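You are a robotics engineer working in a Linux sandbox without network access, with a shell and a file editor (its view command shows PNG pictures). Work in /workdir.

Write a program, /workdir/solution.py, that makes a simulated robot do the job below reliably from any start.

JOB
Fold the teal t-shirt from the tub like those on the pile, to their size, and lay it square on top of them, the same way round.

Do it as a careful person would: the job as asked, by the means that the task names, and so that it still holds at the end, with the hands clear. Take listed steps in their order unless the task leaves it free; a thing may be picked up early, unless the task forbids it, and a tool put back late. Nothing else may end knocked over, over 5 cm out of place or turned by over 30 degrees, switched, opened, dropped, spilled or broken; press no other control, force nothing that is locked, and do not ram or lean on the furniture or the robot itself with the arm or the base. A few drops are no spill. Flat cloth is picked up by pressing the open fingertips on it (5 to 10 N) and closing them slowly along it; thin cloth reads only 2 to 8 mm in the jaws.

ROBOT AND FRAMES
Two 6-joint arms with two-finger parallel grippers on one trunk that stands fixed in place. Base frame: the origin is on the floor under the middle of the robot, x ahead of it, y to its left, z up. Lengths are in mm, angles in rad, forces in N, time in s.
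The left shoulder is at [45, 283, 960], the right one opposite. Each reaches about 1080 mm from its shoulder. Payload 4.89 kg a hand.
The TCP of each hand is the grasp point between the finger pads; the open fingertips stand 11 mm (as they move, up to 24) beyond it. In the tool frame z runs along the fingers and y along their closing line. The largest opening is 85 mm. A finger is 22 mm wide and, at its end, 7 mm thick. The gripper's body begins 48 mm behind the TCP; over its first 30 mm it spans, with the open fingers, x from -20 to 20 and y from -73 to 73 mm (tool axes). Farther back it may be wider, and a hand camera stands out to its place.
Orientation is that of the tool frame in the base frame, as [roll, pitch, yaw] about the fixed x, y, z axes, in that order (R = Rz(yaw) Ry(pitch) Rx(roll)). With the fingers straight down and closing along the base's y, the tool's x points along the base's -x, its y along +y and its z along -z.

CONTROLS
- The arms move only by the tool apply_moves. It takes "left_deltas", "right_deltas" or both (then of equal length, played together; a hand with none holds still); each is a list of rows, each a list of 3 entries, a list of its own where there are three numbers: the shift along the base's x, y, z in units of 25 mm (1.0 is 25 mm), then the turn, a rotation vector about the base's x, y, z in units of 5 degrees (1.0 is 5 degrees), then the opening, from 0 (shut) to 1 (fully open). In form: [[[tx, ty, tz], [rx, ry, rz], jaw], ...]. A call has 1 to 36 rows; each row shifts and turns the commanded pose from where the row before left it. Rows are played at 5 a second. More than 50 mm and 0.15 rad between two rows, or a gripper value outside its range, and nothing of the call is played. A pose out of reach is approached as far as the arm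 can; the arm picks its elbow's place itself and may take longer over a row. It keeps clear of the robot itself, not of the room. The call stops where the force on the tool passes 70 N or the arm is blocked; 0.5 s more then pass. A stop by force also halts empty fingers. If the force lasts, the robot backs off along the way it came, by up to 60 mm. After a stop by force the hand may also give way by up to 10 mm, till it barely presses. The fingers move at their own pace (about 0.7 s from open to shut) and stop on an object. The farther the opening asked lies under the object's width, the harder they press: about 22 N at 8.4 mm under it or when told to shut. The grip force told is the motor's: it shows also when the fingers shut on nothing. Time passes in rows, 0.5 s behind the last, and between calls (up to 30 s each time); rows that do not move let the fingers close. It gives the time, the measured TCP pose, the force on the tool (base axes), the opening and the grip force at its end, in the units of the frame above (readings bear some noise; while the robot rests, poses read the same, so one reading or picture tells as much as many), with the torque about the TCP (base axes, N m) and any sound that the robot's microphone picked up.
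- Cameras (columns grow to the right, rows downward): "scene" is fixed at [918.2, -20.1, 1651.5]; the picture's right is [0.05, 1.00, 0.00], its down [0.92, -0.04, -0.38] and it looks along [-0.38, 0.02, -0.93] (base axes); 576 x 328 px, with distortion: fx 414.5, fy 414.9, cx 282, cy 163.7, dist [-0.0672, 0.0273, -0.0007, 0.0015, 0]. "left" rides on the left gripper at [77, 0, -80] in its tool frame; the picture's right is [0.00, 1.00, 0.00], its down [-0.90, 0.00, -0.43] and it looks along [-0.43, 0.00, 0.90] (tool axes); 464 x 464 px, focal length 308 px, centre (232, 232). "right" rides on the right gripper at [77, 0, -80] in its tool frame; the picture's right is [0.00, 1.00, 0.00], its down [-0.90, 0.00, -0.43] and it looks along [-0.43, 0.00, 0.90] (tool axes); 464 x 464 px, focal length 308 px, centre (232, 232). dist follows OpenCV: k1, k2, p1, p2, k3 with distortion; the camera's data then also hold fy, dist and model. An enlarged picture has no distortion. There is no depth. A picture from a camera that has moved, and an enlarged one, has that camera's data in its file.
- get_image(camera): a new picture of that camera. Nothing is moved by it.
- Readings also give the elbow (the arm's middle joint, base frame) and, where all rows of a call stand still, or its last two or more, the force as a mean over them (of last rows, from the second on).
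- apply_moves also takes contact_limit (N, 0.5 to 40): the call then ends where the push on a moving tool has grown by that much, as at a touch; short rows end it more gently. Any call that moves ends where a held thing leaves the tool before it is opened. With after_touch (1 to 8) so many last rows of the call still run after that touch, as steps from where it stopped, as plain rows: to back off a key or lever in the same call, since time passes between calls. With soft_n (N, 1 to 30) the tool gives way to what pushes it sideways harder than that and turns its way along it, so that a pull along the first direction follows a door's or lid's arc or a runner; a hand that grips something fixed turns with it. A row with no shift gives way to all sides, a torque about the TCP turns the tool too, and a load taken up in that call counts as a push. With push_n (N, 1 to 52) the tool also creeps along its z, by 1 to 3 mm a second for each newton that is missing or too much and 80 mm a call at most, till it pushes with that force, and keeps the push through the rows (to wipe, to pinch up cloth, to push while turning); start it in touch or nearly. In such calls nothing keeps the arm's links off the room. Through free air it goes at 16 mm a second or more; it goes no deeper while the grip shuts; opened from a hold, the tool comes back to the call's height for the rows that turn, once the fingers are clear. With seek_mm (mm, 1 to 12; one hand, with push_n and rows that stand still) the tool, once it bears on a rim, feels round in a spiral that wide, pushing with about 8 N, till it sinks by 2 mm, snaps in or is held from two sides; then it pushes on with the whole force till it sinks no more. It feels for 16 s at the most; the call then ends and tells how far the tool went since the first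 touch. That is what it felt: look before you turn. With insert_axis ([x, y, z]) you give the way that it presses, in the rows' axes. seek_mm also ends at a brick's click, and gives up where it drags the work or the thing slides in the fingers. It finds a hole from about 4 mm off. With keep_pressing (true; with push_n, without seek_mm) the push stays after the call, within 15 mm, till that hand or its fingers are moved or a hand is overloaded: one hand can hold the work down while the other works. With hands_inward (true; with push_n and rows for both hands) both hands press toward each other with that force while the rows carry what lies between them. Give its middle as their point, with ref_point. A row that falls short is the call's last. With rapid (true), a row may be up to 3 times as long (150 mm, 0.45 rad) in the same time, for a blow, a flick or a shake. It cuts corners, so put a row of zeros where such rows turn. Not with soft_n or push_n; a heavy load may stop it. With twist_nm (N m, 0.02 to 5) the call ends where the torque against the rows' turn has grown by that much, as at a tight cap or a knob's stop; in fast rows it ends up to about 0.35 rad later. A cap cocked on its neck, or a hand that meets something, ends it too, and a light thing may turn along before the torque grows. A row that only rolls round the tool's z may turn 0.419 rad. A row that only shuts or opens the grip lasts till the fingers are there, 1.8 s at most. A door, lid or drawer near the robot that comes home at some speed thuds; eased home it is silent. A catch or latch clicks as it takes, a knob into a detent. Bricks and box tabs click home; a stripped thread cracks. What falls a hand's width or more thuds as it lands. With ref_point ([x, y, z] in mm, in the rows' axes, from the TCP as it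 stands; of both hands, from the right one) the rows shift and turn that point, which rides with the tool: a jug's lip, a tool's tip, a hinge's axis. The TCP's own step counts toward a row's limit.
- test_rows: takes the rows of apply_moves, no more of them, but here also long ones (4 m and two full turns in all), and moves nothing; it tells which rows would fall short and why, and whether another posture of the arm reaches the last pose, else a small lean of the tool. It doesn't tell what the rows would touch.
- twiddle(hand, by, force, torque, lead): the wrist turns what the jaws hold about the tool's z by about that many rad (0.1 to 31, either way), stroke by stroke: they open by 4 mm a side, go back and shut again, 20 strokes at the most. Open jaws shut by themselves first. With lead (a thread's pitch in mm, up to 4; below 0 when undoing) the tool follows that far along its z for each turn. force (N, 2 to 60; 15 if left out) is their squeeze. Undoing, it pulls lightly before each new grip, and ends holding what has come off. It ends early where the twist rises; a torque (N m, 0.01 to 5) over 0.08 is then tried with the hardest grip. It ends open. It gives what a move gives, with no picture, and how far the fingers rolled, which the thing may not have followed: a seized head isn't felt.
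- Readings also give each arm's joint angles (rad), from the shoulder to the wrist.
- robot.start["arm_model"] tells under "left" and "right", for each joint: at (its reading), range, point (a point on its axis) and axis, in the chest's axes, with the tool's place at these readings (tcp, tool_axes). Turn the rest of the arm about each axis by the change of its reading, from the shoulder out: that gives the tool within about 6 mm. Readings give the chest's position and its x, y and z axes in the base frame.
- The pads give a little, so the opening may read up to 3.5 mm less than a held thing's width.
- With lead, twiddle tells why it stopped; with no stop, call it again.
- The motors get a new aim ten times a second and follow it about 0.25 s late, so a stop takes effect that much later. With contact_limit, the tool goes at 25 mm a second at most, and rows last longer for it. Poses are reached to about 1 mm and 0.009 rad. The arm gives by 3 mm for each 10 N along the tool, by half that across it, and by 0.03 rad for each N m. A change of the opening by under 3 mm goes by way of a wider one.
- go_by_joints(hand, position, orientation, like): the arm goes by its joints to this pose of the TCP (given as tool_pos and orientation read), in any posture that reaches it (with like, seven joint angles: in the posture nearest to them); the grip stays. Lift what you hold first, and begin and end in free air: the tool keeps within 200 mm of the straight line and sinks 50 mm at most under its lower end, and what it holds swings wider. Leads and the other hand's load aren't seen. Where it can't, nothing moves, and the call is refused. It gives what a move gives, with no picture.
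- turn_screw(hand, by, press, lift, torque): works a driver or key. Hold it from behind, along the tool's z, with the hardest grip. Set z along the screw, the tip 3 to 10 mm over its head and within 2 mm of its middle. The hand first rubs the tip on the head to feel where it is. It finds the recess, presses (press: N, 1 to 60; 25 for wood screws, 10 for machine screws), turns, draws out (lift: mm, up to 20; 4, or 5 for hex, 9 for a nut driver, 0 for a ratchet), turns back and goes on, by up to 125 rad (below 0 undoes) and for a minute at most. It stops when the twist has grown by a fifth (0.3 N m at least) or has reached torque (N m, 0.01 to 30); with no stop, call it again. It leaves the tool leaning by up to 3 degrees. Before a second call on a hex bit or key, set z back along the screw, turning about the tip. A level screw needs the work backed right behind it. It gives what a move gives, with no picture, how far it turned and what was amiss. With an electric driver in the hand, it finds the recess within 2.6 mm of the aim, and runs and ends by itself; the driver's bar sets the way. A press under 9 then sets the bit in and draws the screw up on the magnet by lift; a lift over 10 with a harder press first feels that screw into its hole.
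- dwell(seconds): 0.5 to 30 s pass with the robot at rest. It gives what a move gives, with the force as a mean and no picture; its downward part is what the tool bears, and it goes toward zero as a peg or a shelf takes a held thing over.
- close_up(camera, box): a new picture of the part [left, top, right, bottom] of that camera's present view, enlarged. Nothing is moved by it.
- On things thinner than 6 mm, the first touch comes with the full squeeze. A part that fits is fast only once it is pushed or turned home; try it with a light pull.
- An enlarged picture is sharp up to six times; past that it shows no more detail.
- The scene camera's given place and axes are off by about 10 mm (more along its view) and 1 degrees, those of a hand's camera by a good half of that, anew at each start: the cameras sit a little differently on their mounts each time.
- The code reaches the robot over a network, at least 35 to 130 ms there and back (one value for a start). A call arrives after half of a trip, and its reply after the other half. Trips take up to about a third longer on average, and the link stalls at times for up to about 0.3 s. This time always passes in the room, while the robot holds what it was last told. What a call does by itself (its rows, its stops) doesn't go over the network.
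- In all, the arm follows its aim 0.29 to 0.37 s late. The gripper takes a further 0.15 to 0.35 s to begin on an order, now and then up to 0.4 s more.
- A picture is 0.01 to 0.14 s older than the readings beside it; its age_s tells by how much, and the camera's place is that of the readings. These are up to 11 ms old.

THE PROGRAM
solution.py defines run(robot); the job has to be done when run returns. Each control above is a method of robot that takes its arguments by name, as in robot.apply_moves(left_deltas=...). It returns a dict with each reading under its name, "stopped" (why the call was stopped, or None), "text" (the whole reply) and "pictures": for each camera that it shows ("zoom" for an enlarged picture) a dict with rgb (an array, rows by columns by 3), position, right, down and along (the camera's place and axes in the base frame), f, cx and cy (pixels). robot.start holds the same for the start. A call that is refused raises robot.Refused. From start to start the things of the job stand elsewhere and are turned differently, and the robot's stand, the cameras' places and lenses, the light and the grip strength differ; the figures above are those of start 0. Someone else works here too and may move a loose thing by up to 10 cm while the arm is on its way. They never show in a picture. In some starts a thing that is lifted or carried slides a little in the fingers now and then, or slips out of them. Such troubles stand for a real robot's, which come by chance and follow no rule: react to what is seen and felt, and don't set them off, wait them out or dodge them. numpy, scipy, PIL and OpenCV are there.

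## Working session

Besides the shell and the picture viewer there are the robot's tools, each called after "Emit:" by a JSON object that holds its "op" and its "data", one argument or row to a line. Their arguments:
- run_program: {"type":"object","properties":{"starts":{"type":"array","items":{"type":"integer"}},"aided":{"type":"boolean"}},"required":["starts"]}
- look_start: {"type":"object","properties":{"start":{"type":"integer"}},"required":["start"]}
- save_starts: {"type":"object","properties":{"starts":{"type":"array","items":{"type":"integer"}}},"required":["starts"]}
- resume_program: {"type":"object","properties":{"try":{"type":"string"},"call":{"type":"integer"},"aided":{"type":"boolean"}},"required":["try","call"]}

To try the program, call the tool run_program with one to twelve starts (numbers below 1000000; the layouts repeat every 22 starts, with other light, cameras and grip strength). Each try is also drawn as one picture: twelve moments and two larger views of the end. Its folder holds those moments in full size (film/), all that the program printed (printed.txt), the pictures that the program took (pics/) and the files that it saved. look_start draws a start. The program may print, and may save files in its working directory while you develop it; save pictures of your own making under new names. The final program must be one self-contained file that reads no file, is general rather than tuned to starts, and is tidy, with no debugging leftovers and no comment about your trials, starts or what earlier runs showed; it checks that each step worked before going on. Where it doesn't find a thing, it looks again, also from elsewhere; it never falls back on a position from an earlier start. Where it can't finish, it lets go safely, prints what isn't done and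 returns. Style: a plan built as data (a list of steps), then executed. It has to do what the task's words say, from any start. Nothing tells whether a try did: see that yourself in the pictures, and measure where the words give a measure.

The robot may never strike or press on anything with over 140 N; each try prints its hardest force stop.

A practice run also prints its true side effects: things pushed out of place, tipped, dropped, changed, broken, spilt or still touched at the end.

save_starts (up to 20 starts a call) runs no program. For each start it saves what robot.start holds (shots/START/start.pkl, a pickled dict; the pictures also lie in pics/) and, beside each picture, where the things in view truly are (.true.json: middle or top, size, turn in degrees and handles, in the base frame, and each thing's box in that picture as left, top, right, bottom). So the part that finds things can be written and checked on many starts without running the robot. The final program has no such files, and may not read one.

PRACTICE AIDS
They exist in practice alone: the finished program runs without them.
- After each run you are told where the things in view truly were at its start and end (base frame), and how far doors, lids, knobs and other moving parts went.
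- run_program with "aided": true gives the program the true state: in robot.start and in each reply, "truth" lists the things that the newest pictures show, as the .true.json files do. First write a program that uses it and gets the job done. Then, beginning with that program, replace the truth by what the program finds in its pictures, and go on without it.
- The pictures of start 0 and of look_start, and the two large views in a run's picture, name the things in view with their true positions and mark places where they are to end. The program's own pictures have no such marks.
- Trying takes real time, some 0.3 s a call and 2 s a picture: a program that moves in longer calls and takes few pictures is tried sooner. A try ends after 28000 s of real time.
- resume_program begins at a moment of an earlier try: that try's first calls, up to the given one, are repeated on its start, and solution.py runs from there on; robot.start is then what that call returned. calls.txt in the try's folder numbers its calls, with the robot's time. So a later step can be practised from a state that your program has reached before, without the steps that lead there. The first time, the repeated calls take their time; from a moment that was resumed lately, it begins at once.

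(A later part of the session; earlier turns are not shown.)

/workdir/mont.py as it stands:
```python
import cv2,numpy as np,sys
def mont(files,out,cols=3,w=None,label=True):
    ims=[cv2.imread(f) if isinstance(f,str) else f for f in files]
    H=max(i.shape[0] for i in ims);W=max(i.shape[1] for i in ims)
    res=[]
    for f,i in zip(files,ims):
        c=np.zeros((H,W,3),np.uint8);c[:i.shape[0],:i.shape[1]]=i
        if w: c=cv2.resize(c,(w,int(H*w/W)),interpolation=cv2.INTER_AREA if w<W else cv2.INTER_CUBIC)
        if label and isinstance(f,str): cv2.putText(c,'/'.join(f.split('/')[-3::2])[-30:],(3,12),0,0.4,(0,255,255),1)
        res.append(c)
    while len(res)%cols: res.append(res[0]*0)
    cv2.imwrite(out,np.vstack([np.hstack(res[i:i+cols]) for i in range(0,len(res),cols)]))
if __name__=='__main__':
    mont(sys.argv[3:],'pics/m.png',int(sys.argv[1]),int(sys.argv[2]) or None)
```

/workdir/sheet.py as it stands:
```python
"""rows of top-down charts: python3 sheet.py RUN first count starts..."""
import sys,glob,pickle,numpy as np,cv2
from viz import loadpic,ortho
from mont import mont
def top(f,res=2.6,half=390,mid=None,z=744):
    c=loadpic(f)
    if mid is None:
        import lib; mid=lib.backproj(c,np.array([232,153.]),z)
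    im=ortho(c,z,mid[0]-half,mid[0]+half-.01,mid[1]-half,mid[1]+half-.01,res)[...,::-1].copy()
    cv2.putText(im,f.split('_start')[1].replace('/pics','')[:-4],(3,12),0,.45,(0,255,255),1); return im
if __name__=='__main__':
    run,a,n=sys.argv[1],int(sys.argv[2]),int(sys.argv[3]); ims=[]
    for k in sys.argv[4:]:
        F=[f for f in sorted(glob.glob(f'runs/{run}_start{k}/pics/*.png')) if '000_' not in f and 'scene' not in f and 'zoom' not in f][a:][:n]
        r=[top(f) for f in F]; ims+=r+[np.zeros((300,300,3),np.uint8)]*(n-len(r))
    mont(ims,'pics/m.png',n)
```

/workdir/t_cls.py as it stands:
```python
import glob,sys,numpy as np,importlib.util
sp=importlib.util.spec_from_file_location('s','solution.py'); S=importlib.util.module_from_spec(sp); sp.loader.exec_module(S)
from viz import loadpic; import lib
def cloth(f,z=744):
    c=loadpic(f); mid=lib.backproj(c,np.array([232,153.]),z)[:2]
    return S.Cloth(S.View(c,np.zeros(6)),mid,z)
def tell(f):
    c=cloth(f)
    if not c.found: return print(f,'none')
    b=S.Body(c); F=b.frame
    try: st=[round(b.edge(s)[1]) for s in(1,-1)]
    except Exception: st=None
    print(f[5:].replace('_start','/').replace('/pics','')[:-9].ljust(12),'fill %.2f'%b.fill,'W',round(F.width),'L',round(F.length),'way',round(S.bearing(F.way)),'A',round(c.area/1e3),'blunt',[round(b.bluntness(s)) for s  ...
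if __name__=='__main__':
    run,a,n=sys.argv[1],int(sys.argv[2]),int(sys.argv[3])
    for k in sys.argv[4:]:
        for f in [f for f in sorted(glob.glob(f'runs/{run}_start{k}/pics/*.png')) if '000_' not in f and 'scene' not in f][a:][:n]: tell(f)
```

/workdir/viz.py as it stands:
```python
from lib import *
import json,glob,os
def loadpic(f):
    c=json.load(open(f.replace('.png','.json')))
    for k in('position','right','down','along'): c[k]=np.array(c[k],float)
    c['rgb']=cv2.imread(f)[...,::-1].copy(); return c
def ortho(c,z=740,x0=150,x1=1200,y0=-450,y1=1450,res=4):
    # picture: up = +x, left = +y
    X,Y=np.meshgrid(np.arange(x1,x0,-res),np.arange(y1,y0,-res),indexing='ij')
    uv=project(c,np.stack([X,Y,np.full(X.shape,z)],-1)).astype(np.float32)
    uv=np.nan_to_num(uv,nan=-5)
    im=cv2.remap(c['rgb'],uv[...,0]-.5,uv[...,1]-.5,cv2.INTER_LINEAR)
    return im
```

```bash
cd /workdir; python3 sheet.py 015 13 6 0 1 3 5 7 8; cp pics/m.png pics/m1.png; python3 sheet.py 015 13 6 9 12 13 19 20 21; cp pics/m.png pics/m2.png; python3 sheet.py 011 13 8 0 1 3 5 7 8;  cp pics/m.png pics/m3.png; ls runs/015_start0 runs/015_start0/pics | head -50
```

```text
runs/015_start0:
calls.txt
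film
film.png
log.txt
pics
printed.txt
solution.py

runs/015_start0/pics:
000_left.json
000_left.png
000_right.json
000_right.png
000_scene.json
000_scene.png
003_left.json
003_left.png
006_left.json
006_left.png
008_left.json
008_left.png
010_left.json
010_left.png
013_left.json
013_left.png
015_left.json
015_left.png
018_left.json
018_left.png
020_right.json
020_right.png
023_right.json
023_right.png
025_left.json
025_left.png
035_left.json
035_left.png
046_left.json
046_left.png
057_right.json
057_right.png
070_left.json
070_left.png
083_left.json
083_left.png
094_left.json
094_left.png
105_left.json
105_left.png
```

View /workdir/pics/m1.png

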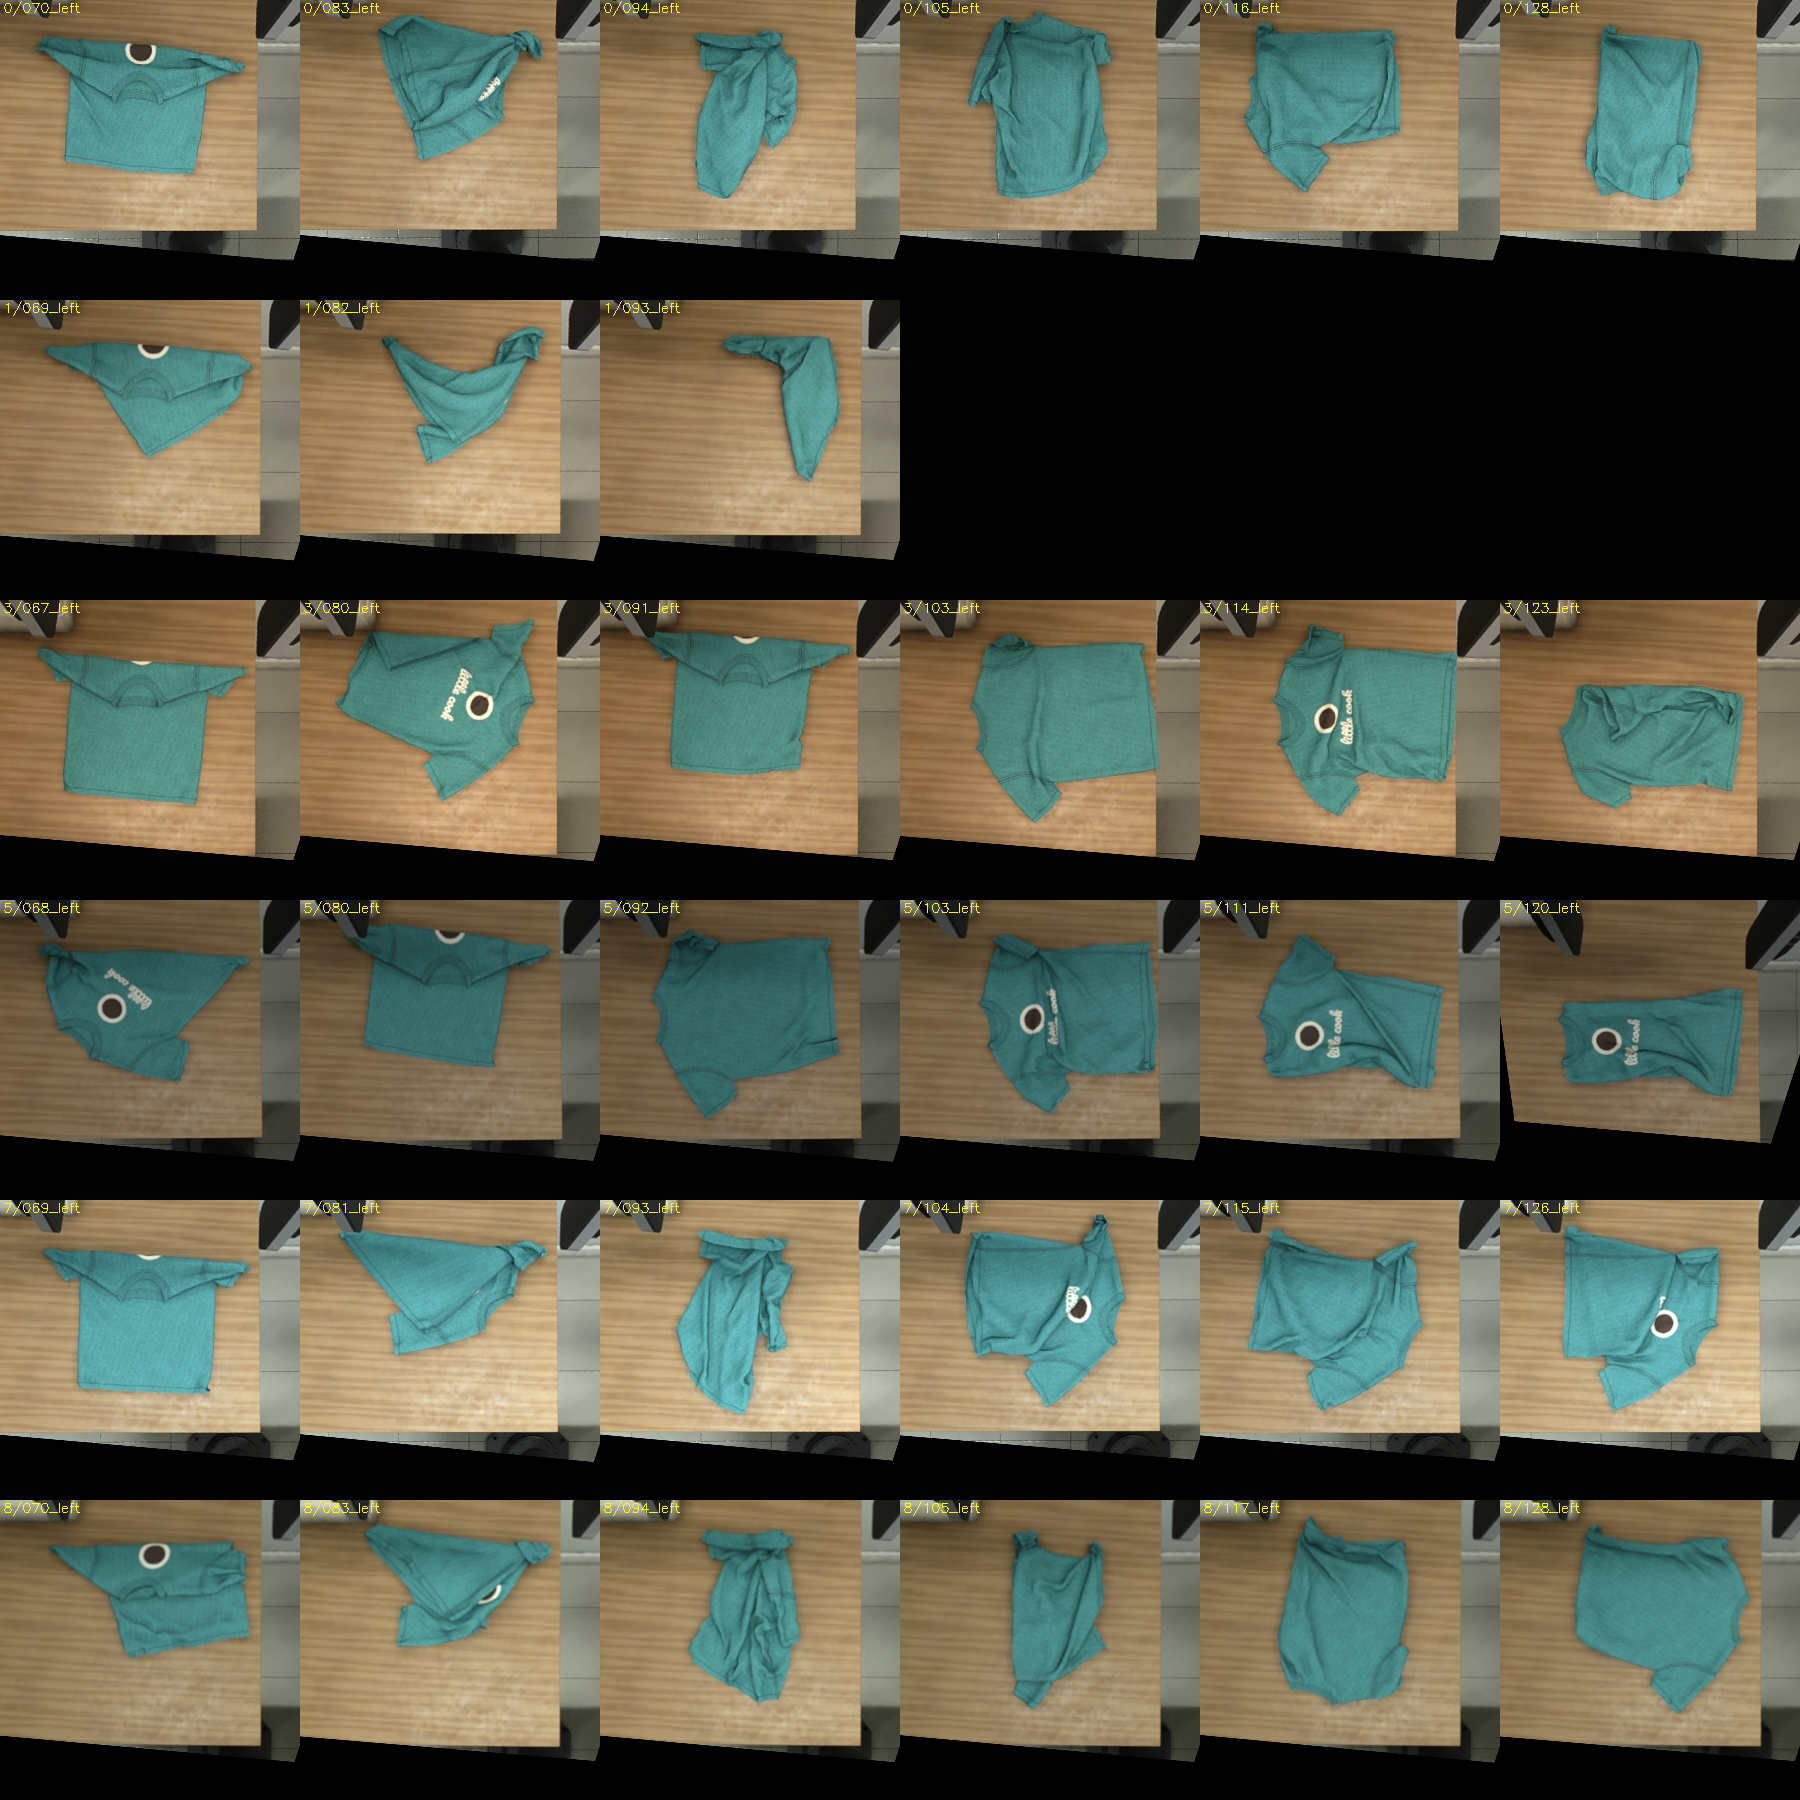

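View /workdir/pics/m2.png

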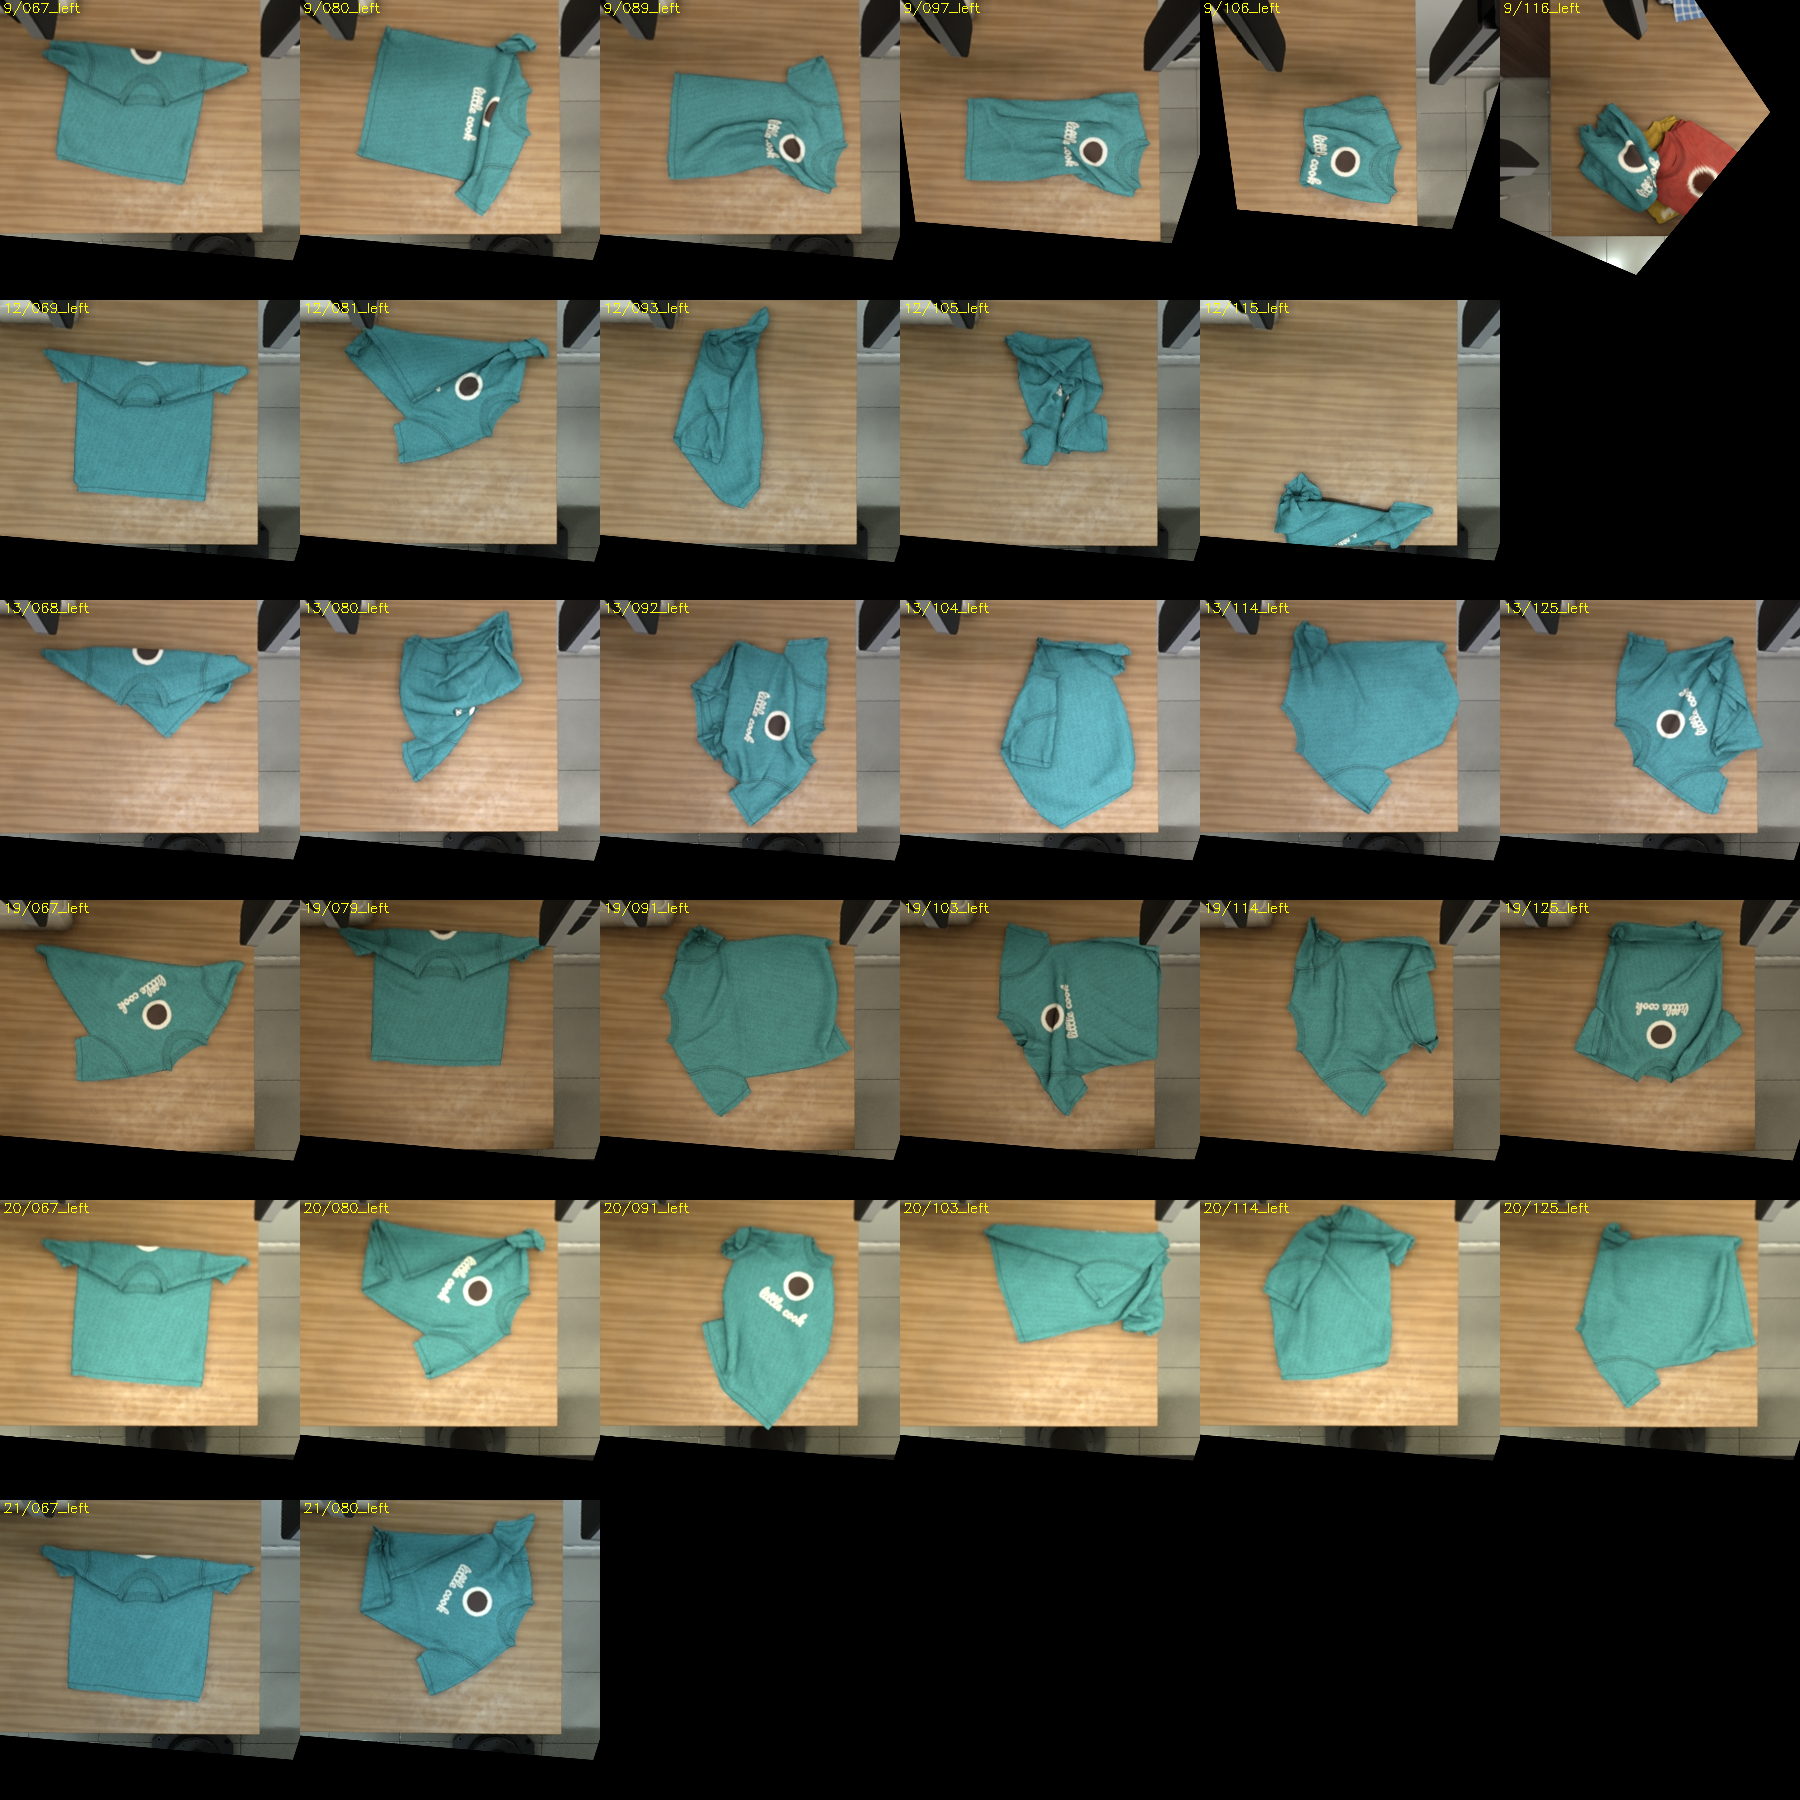

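```bash
cd /workdir; grep -h touch runs/018_start*/log.txt; python3 t_cls.py 015 13 1 0 1 3 5 7 8 9 12 13 19 20 21; python3 - <<'E'
import glob,sys
sys.argv=['x']
import t_cls
for f in ['runs/015_start3/pics/103_left.png','runs/015_start5/pics/092_left.png','runs/015_start19/pics/091_left.png','runs/015_start13/pics/114_left.png','runs/015_start20/pics/125_left.png','runs/015_start0/pics/116_left.png','runs/015_start8/pics/128_left.png','runs/015_start3/pics/114_left.png','runs/015_start9/pics/080_left.png','runs/015_start3/pics/123_left.png','runs/015_start7/pics/126_left.png','runs/015_start0/pics/105_left.png']: t_cls.tell(f)
E
cat runs/015_start3/log.txt | cut -c1-260 | sed -n '60,140p'
```

```text
touch 741.0 -1.33677706734386 [-0.5, 0.0, 1.6]
touch 741.0 -0.9401821998912965 [-0.7, 0.6, 2.0]
touch 741.0 -0.9554105306744987 [-0.8, -0.2, -0.3]
touch 741.0 -1.2938287747222148 [-0.5, -0.9, 3.4]
touch 742.0 -1.9999575614772311 [-0.9, -0.3, 0.5]
touch 742.0 -2.0999477851652273 [-0.3, 0.2, -0.2]
touch 750.0 -10.135064747370961 [0.1, -0.9, 0.8]
touch 750.0 -10.040208359349322 [0.9, 0.8, 1.2]
touch 739.0 1.260161849236738 [-0.1, -0.4, 2.0]
touch 739.0 0.8597916406506556 [0.6, -0.1, 1.3]
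touch 741.0 -0.9999215615378034 [1.0, -1.3, 0.7]
touch 741.0 -1.0999215615378262 [-0.2, -0.6, 0.4]
touch 740.0 0.20750257921918092 [-0.2, -0.1, 1.6]
touch 740.0 -0.29996956146089815 [-0.4, 0.4, 2.9]
touch 744.0 -3.5018544716211863 [0.3, 0.0, 1.3]
touch 744.0 -3.9802522120561434 [-0.5, 0.0, 0.4]
015/0/070    fill 1.00 W 345 L 326 way -6 A 116 blunt [7, 14] stray [1, 2] slv [101, 94] print 257 up False badge None CUT
015/1/069    fill 0.89 W 345 L 389 way 33 A 82 blunt [10, 59] stray [1, 33] slv [69, -108] print 24 up True badge None CUT
015/3/067    fill 1.01 W 350 L 365 way -6 A 135 blunt [9, 7] stray [1, 2] slv [100, 92] print 2 up True badge None 
015/5/068    fill 0.82 W 313 L 518 way -87 A 116 blunt [20, 103] stray [3, 13] slv [-52, 50] print 1476 up True badge [162, -10] CUT
015/7/069    fill 1.00 W 347 L 357 way -3 A 132 blunt [8, 8] stray [1, 2] slv [104, 84] print 1 up True badge None CUT
015/8/070    fill 0.98 W 348 L 312 way 9 A 97 blunt [28, 10] stray [15, 5] slv [133, 14] print 442 up True badge None CUT
015/9/067    fill 1.00 W 346 L 344 way -12 A 119 blunt [14, 8] stray [1, 1] slv [81, 97] print 55 up False badge None CUT
015/12/069   fill 1.00 W 347 L 368 way -3 A 132 blunt [14, 8] stray [1, 2] slv [94, 91] print 3 up True badge None 
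015/13/068   fill 0.74 W 313 L 382 way 39 A 62 blunt [42, 11] stray [72, 9] slv [74, -203] print 161 up True badge None CUT
015/19/067   fill 0.80 W 361 L 337 way -3 A 115 blunt [10, 104] stray [26, 13] slv [114, 62] print 1507 up True badge [171, -27] CUT
015/20/067   fill 1.00 W 343 L 355 way -6 A 128 blunt [7, 7] stray [1, 1] slv [96, 86] print 4 up True badge None CUT
015/21/067   fill 1.00 W 357 L 371 way -6 A 141 blunt [10, 11] stray [1, 1] slv [100, 98] print 4 up True badge None CUT
015/3/103    fill 1.00 W 341 L 463 way 99 A 165 blunt [5, 19] stray [1, 1] slv [89, 62] print 0 up False badge None CUT
015/5/092    fill 0.98 W 337 L 468 way 96 A 164 blunt [33, 14] stray [3, 2] slv [103, 49] print 0 up False badge None CUT
015/19/091   fill 0.98 W 344 L 448 way 96 A 159 blunt [43, 22] stray [2, 4] slv [102, 45] print 0 up False badge None 
015/13/114   fill 0.92 W 307 L 446 way 99 A 145 blunt [55, 23] stray [10, 2] slv [121, 88] print 21 up False badge None CUT
015/20/125   fill 0.98 W 322 L 448 way 102 A 143 blunt [9, 43] stray [5, 2] slv [83, 66] print 0 up False badge None 
015/0/116    fill 0.93 W 284 L 403 way 93 A 119 blunt [20, 9] stray [33, 1] slv [121, 15] print 0 up True badge None CUT
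015/8/128    fill 0.95 W 310 L 443 way -102 A 144 blunt [7, 42] stray [3, 4] slv [50, 105] print 0 up False badge None 
015/3/114    fill 1.00 W 325 L 471 way 84 A 159 blunt [11, 21] stray [4, 1] slv [110, 43] print 1221 up True badge [328, 32] CUT
015/9/080    fill 1.01 W 343 L 426 way -102 A 147 blunt [6, 7] stray [1, 1] slv [49, 82] print 1029 up True badge None 
015/3/123    fill 0.89 W 308 L 448 way -99 A 117 blunt [27, 64] stray [4, 42] slv [23, -81] print 0 up False badge None 
015/7/126    fill 0.85 W 397 L 443 way 174 A 134 blunt [9, 20] stray [2, 1] slv [-40, -19] print 557 up True badge [208, 72] CUT
015/0/105    fill 0.93 W 324 L 471 way 168 A 130 blunt [22, 39] stray [16, 3] slv [44, 6] print 0 up False badge None 
#54 t=123.1 real=1019 n=3 l=[350,73,773] F=[0,0,0] w=42.9 r=[671,-155,774] F=[0,0,-1] w=42.6  ([[326,-41,742],[360,300,742],[713,364,749],[660,-167,747],[584,110,746]],765,0.75)
#55 t=131.6 real=1121 n=7 push_n l=[350,73,767] F=[1,0,5] w=2.8 r=[672,-154,765] F=[-3,0,8] w=4.5  ([[323,-35,742],[356,293,743],[706,364,749],[673,-163,743],[584,109,746]],765,0.73)
#56 t=136.1 real=1203 n=19 l=[288,292,1222] F=[1,-1,0] w=2.8 r=[253,-99,1221] F=[-1,0,0] w=4.5  ([[241,261,1128],[183,231,1020],[266,98,758],[253,-91,1198],[333,15,1007]],1228,0.15)
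#57 t=139.1 real=1253 n=9 contact_limit l=[293,342,1221] F=[0,-3,-1] w=2.8 r=[249,-147,1220] F=[1,3,0] w=4.5 stopped in row 6 (left hand): the force on the tool changed  stopped in row 6 (left hand): the force on the tool changed by as much as was asked; the c
#58 t=143.7 real=1326 n=19 l=[742,291,775] F=[0,-2,0] w=2.8 r=[714,-169,776] F=[0,1,2] w=4.5  ([[671,238,747],[581,373,744],[335,94,747],[713,-167,753],[536,-108,742]],780,0.76)
#59 t=146.2 real=1348 n=6 l=[742,290,891] F=[0,0,0] w=34.1 r=[714,-170,893] F=[0,0,1] w=34.2  ([[668,241,750],[583,375,742],[336,93,748],[794,-133,746],[539,-108,742]],771,0.8)
#60 t=148.8 real=1351 n=10 l=[485,77,1277] F=[0,-1,0] w=85.0 r=[431,-458,1103] F=[0,0,0] w=34.2  ([[668,241,750],[583,375,742],[336,93,748],[794,-133,746],[539,-108,742]],771,0.8)
#61 pic left
BODY score 0.87 W 305 L 462 way -123 area 143388 badge [325.0, 50.0] [[0.19, 4.88, 4.23, 1.47, 0.56, 0.92], [0.24, 2.1, 0.44, 1.06, 0.31, 0.92]]
STAGE end
#62 t=151.5 real=1354 n=9 l=[355,99,820] F=[-1,0,0] w=42.5 r=[787,-120,819] F=[0,1,1] w=42.5  ([[668,241,750],[583,375,742],[336,93,748],[794,-133,746],[539,-108,742]],771,0.8)
#63 t=152.8 real=1359 n=3 l=[350,95,773] F=[0,-1,0] w=42.5 r=[787,-120,773] F=[0,0,0] w=42.5  ([[668,241,750],[583,375,742],[334,92,743],[794,-133,746],[539,-108,742]],771,0.8)
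#64 t=157.3 real=1406 n=7 push_n l=[351,96,766] F=[0,0,7] w=3.0 r=[788,-120,764] F=[-2,-1,7] w=3.6  ([[668,241,751],[583,375,742],[335,100,742],[795,-129,745],[537,-105,742]],771,0.79)
#65 t=161.9 real=1470 n=20 l=[282,349,1232] F=[0,0,-1] w=2.5 r=[240,-133,1230] F=[0,0,0] w=3.6  ([[247,-53,870],[264,273,858],[281,346,1203],[240,-130,1209],[208,110,1103]],1240,0.2)
#66 t=164.1 real=1493 n=5 contact_limit l=[286,383,1232] F=[0,-2,0] w=2.5 r=[238,-167,1232] F=[0,2,-1] w=3.6  ([[264,-48,893],[284,269,878],[285,380,1203],[238,-164,1210],[239,107,1140]],1242,0.13)
#67 t=168.9 real=1564 n=20 l=[746,354,774] F=[0,0,-1] w=2.5 r=[715,-168,776] F=[0,0,0] w=3.6  ([[417,-38,742],[418,287,742],[765,363,753],[714,-171,754],[644,102,746]],780,0.7)
#68 t=171.3 real=1583 n=6 l=[748,355,890] F=[-1,0,0] w=34.5 r=[714,-169,892] F=[1,0,0] w=33.4  ([[417,-38,742],[418,287,742],[757,362,745],[715,-171,745],[644,102,746]],765,0.71)
#69 t=174.0 real=1586 n=10 l=[485,79,1273] F=[0,0,-1] w=85.2 r=[432,-458,1102] F=[-1,0,0] w=33.4  ([[417,-38,742],[418,287,742],[757,362,745],[715,-171,745],[644,102,746]],765,0.71)
#70 pic left
BODY score 0.99 W 337 L 356 way -3 area 124496 badge False [[0.19, 0.59, 0.13, 0.79, 0.49, 1.19], [1.0, 1.0, 1.1, 0.13, 0.34, 1.19]]
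STAGE side
#71 t=176.5 real=1590 n=8 l=[725,-154,823] F=[0,-1,0] w=42.8 r=[427,-32,822] F=[0,0,0] w=42.4  ([[417,-38,742],[418,287,742],[757,362,745],[715,-171,745],[644,102,746]],765,0.71)
#72 t=177.8 real=1595 n=3 l=[728,-154,773] F=[0,0,0] w=42.8 r=[429,-31,774] F=[0,-1,-1] w=42.4  ([[417,-38,742],[418,287,742],[757,362,745],[715,-171,745],[644,102,746]],765,0.71)
#73 t=186.5 real=1728 n=7 push_n l=[728,-154,764] F=[-1,1,7] w=5.0 r=[430,-31,766] F=[-1,0,8] w=5.1  ([[422,-37,741],[418,287,744],[757,362,745],[730,-166,742],[644,102,746]],770,0.69)
#74 t=191.5 real=1786 n=21 l=[266,208,1236] F=[0,0,-1] w=5.0 r=[237,-112,1237] F=[-1,0,-1] w=4.3  ([[238,-102,1211],[159,-150,945],[262,123,741],[263,184,1227],[205,248,974]],1243,0.13)
#75 t=193.9 real=1816 n=10 contact_limit l=[269,243,1234] F=[-1,-4,-1] w=5.0 r=[234,-147,1236] F=[0,3,-1] w=4.3 stopped in row 5 (left hand): the force on the tool changed  stopped in row 5 (left hand): the force on the tool changed by as much as was asked; th
#76 t=198.0 real=1861 n=17 l=[742,182,780] F=[-1,-1,1] w=5.0 r=[714,-176,776] F=[0,1,-1] w=4.3  ([[714,-174,749],[422,-206,740],[284,122,741],[742,165,762],[527,265,742]],783,0.9)
#77 t=200.5 real=1885 n=6 l=[743,182,895] F=[1,-1,0] w=33.4 r=[714,-176,892] F=[0,-1,0] w=34.3  ([[725,-164,742],[423,-205,740],[284,122,741],[732,167,768],[528,266,742]],777,0.92)
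#78 t=202.8 real=1890 n=8 l=[487,78,1277] F=[0,0,0] w=85.1 r=[430,-461,1102] F=[0,0,0] w=34.3  ([[725,-164,742],[423,-205,740],[284,122,741],[732,167,768],[528,266,742]],777,0.92)
#79 pic left
BODY score 1.0 W 342 L 464 way 99 area 165244 badge False [[0.18, 0.42, 0.06, 0.55, 0.32, 0.92], [0.25, 0.57, 0.85, 0.69, 0.78, 0.92]]
STAGE flip
#80 t=206.4 real=1896 n=14 l=[297,119,819] F=[1,1,0] w=42.9 r=[431,-189,820] F=[1,0,0] w=42.3  ([[725,-164,742],[423,-205,740],[284,122,741],[732,167,768],[528,266,742]],777,0.92)
#81 t=207.7 real=1901 n=3 l=[300,116,774] F=[-1,1,0] w=42.9 r=[436,-190,774] F=[-1,0,0] w=42.3  ([[725,-164,742],[423,-205,740],[284,122,741],[732,167,768],[528,266,742]],777,0.92)
#82 t=212.4 real=1953 n=7 push_n l=[300,116,766] F=[2,1,5] w=3.4 r=[436,-189,766] F=[0,1,7] w=1.7  ([[729,-167,742],[423,-207,743],[283,116,748],[729,165,767],[522,264,742]],776,0.9)
#83 t=216.6 real=2034 n=18 l=[266,212,1237] F=[0,1,0] w=3.4 r=[237,-117,1236] F=[1,-1,1] w=1.7  ([[228,-165,883],[228,-112,1197],[264,186,1234],[338,154,746],[210,238,961]],1238,0.17)
#84 t=219.8 real=2085 n=10 contact_limit l=[271,265,1236] F=[0,-2,1] w=3.4 r=[232,-168,1235] F=[0,3,-1] w=1.7 stopped in row 6 (left hand): the force on the tool changed  stopped in row 6 (left hand): the force on the tool changed by as much as was asked; the 
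#85 t=223.9 real=2166 n=17 l=[742,208,778] F=[-1,-1,0] w=3.4 r=[711,-198,778] F=[-1,2,0] w=1.7  ([[399,-168,743],[695,-183,754],[746,185,766],[312,115,741],[533,260,742]],775,0.86)
#86 t=226.4 real=2191 n=6 l=[744,209,894] F=[1,0,0] w=33.3 r=[712,-198,893] F=[-1,1,0] w=34.4  ([[394,-171,744],[697,-192,747],[772,176,764],[312,115,741],[541,260,742]],769,0.89)
#87 t=229.1 real=2194 n=10 l=[486,78,1275] F=[-1,0,1] w=85.1 r=[429,-460,1102] F=[0,0,1] w=34.4  ([[394,-171,744],[697,-192,747],[772,176,764],[312,115,741],[541,260,742]],769,0.89)
#88 pic left
BODY score 1.0 W 326 L 469 way 84 area 159260 badge [327.0, 33.0] [[0.66, 0.82, 0.01, 1.07, 0.29, 0.91], [0.25, 0.32, 0.16, 1.6, 0.58, 0.91]]
centre line [ 559.8398144  -192.04386946] 92.07953719334903
STAGE first fold A1
#89 t=231.6 real=2198 n=7 l=[320,130,820] F=[0,0,-1] w=43.0 r=[404,-155,824] F=[0,1,0] w=42.2  ([[394,-171,744],[697,-192,747],[772,176,764],[312,115,741],[541,260,742]],769,0.89)
#90 t=232.9 real=2203 n=3 l=[322,130,774] F=[0,0,0] w=43.0 r=[404,-155,772] F=[-1,0,0] w=42.2  ([[394,-170,744],[697,-192,747],[772,176,764],[312,116,741],[541,260,742]],769,0.89)
#91 t=237.3 real=2260 n=7 push_n l=[322,129,768] F=[2,0,8] w=3.9 r=[404,-155,766] F=[0,1,7] w=3.2  ([[390,-165,747],[697,-191,746],[773,177,764],[313,129,740],[532,255,742]],771,0.86)
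#92 t=245.4 real=2352 n=36 l=[638,159,849] F=[0,0,0] w=3.9 r=[603,-125,800] F=[0,0,-1] w=3.2  ([[584,-125,781],[385,-131,742],[368,201,742],[635,159,813],[570,284,742]],842,0.72)
#93 t=247.2 real=2373 n=6 l=[489,174,776] F=[0,-1,1] w=3.9 r=[535,-119,776] F=[0,0,0] w=3.2  ([[528,-120,751],[385,-131,742],[368,201,742],[506,171,744],[569,286,742]],781,0.64)
#94 t=249.7 real=2389 n=6 l=[460,176,890] F=[0,0,0] w=34.1 r=[505,-116,892] F=[0,0,-1] w=34.6  ([[536,-132,746],[385,-131,742],[368,201,742],[504,173,746],[569,286,742]],780,0.64)
#95 t=252.0 real=2392 n=7 l=[487,79,1276] F=[0,0,0] w=85.5 r=[429,-458,1104] F=[0,-1,0] w=34.6  ([[536,-132,746],[385,-131,742],[368,201,742],[504,173,746],[569,286,742]],780,0.64)
#96 pic left
edge stray 10.1 bearing 90
STAGE second fold
#97 t=254.3 real=2396 n=7 l=[329,176,817] F=[0,0,1] w=42.7 r=[375,-124,818] F=[-1,0,0] w=42.5  ([[536,-132,746],[385,-131,742],[368,201,742],[504,173,746],[569,286,742]],780,0.64)
#98 t=255.6 real=2400 n=3 l=[326,174,775] F=[0,0,0] w=42.7 r=[374,-122,773] F=[-1,0,-1] w=42.5  ([[536,-132,746],[385,-131,742],[368,201,742],[504,173,746],[569,286,742]],780,0.64)
#99 t=268.5 real=2554 n=7 push_n l=[329,174,767] F=[0,1,7] w=4.0 r=[376,-121,766] F=[-2,1,6] w=3.6  ([[533,-134,746],[378,-119,741],[370,193,742],[504,173,746],[564,286,744]],780,0.63)
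#100 t=271.1 real=2591 n=10 l=[530,175,780] F=[0,0,4] w=4.0 r=[486,-119,781] F=[0,0,0] w=3.6  ([[533,-134,746],[472,-120,759],[515,194,748],[510,169,743],[570,289,742]],782,0.45)
#101 t=273.4 real=2613 n=6 l=[562,176,895] F=[0,0,0] w=34.0 r=[517,-120,895] F=[0,0,1] w=33.6  ([[533,-134,746],[480,-122,758],[514,200,755],[506,169,746],[570,289,742]],798,0.46)
#102 t=275.4 real=2616 n=6 l=[511,77,1180] F=[0,0,0] w=85.3 r=[430,-459,1105] F=[0,-1,0] w=33.6  ([[533,-134,746],[480,-122,758],[514,200,755],[506,169,746],[570,289,742]],798,0.46)
#103 pic left
STAGE half fold; strip 433 186 85 top 236.2062182756984
#104 t=278.7 real=2621 n=11 l=[493,298,816] F=[0,0,-1] w=42.9 r=[627,254,817] F=[1,0,0] w=42.9  ([[533,-134,746],[480,-122,758],[514,200,755],[506,169,746],[570,289,742]],798,0.46)
#105 t=280.0 real=2626 n=3 l=[490,303,770] F=[0,0,0] w=42.9 r=[629,253,775] F=[-1,0,1] w=42.9  ([[533,-134,746],[480,-122,758],[514,200,755],[506,169,746],[570,289,742]],798,0.46)
#106 t=284.5 real=2666 n=7 push_n l=[491,301,768] F=[3,1,8] w=3.3 r=[629,254,767] F=[-4,0,7] w=3.0  ([[533,-134,746],[480,-122,758],[516,203,756],[507,171,745],[562,288,743]],798,0.45)
#107 t=288.5 real=2711 n=17 l=[444,-135,784] F=[3,1,2] w=3.3 r=[600,-130,780] F=[-5,1,4] w=3.0  ([[529,-153,751],[480,-136,748],[504,-45,746],[491,-42,774],[527,-108,773]],792,0.23)
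#108 t=291.4 real=2743 n=6 l=[443,-163,899] F=[-1,0,1] w=34.4 r=[597,-161,895] F=[-1,0,-1] w=34.0  ([[525,-162,749],[478,-138,752],[511,-51,746],[500,-45,772],[512,-163,778]],815,0.24)
#109 t=294.0 real=2752 n=9 l=[569,-39,1095] F=[0,0,0] w=85.1 r=[432,-462,1102] F=[-1,0,0] w=34.0  ([[525,-162,749],[478,-138,752],[511,-51,746],[500,-45,773],[512,-162,779]],814,0.24)
#110 pic left
STAGE tow V3 packet 209 203 -105 [541.48563628 -72.2495607 ]
#111 t=296.6 real=2756 n=8 l=[567,19,819] F=[0,0,0] w=42.4  ([[525,-162,749],[478,-138,752],[511,-51,746],[500,-45,773],[512,-162,779]],814,0.24)
#112 t=297.9 real=2763 n=3 l=[567,21,772] F=[-1,0,1] w=42.4  ([[525,-162,749],[478,-138,752],[511,-50,745],[500,-43,769],[511,-170,772]],817,0.24)
#113 t=301.6 real=2802 n=7 push_n l=[567,19,769] F=[1,0,6] w=5.4  ([[526,-161,750],[478,-137,752],[513,-51,745],[503,-42,765],[516,-178,746]],789,0.24)
#114 t=309.4 real=2893 n=36 l=[486,891,821] F=[1,0,0] w=4.4  ([[681,884,756],[665,856,756],[579,886,764],[566,860,782],[688,879,782]],822,0.18)
#115 t=312.1 real=2932 n=10 l=[372,740,813] F=[0,3,8] w=4.3  ([[489,909,773],[499,885,765],[431,824,781],[450,794,795],[499,902,796]],829,0.18)
#116 t=315.4 real=2955 n=6 l=[348,730,925] F=[1,-1,0] w=34.0  ([[490,912,755],[498,888,760],[429,829,775],[449,798,796],[495,913,787]],823,0.19)
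#117 t=318.5 real=2958 n=12 l=[494,798,1097] F=[-1,-1,0] w=85.0 r=[429,-459,1104] F=[0,0,0] w=34.0  ([[490,912,755],[498,888,760],[429,829,775],[449,798,796],[495,913,787]],823,0.19)
#118 pic left
RESULT 192 148 [-9. 72.] 30.4
STAGE press
#119 t=321.1 real=2964 n=9 l=[431,833,821] F=[1,0,0] w=85.0  ([[490,912,755],[498,889,760],[429,829,775],[449,798,796],[495,913,787]],823,0.19)
```

```bash
cd /workdir; python3 - <<'E'
import glob,cv2,numpy as np
from sheet import top
from mont import mont
F=[f for f in sorted(glob.glob('runs/015_start3/pics/*.png')) if '000_' not in f][17:21]
F9=[f for f in sorted(glob.glob('runs/015_start9/pics/*.png')) if '000_' not in f][16:18]
P=[f for f in sorted(glob.glob('runs/018_start1/pics/*.png')) if '000_' not in f][10:12]
mont([top(f,1.3,300) for f in F+F9]+[top(f,1.3,300,z=776) for f in P],'pics/m.png',4)
E
```

```text
(no output)
```

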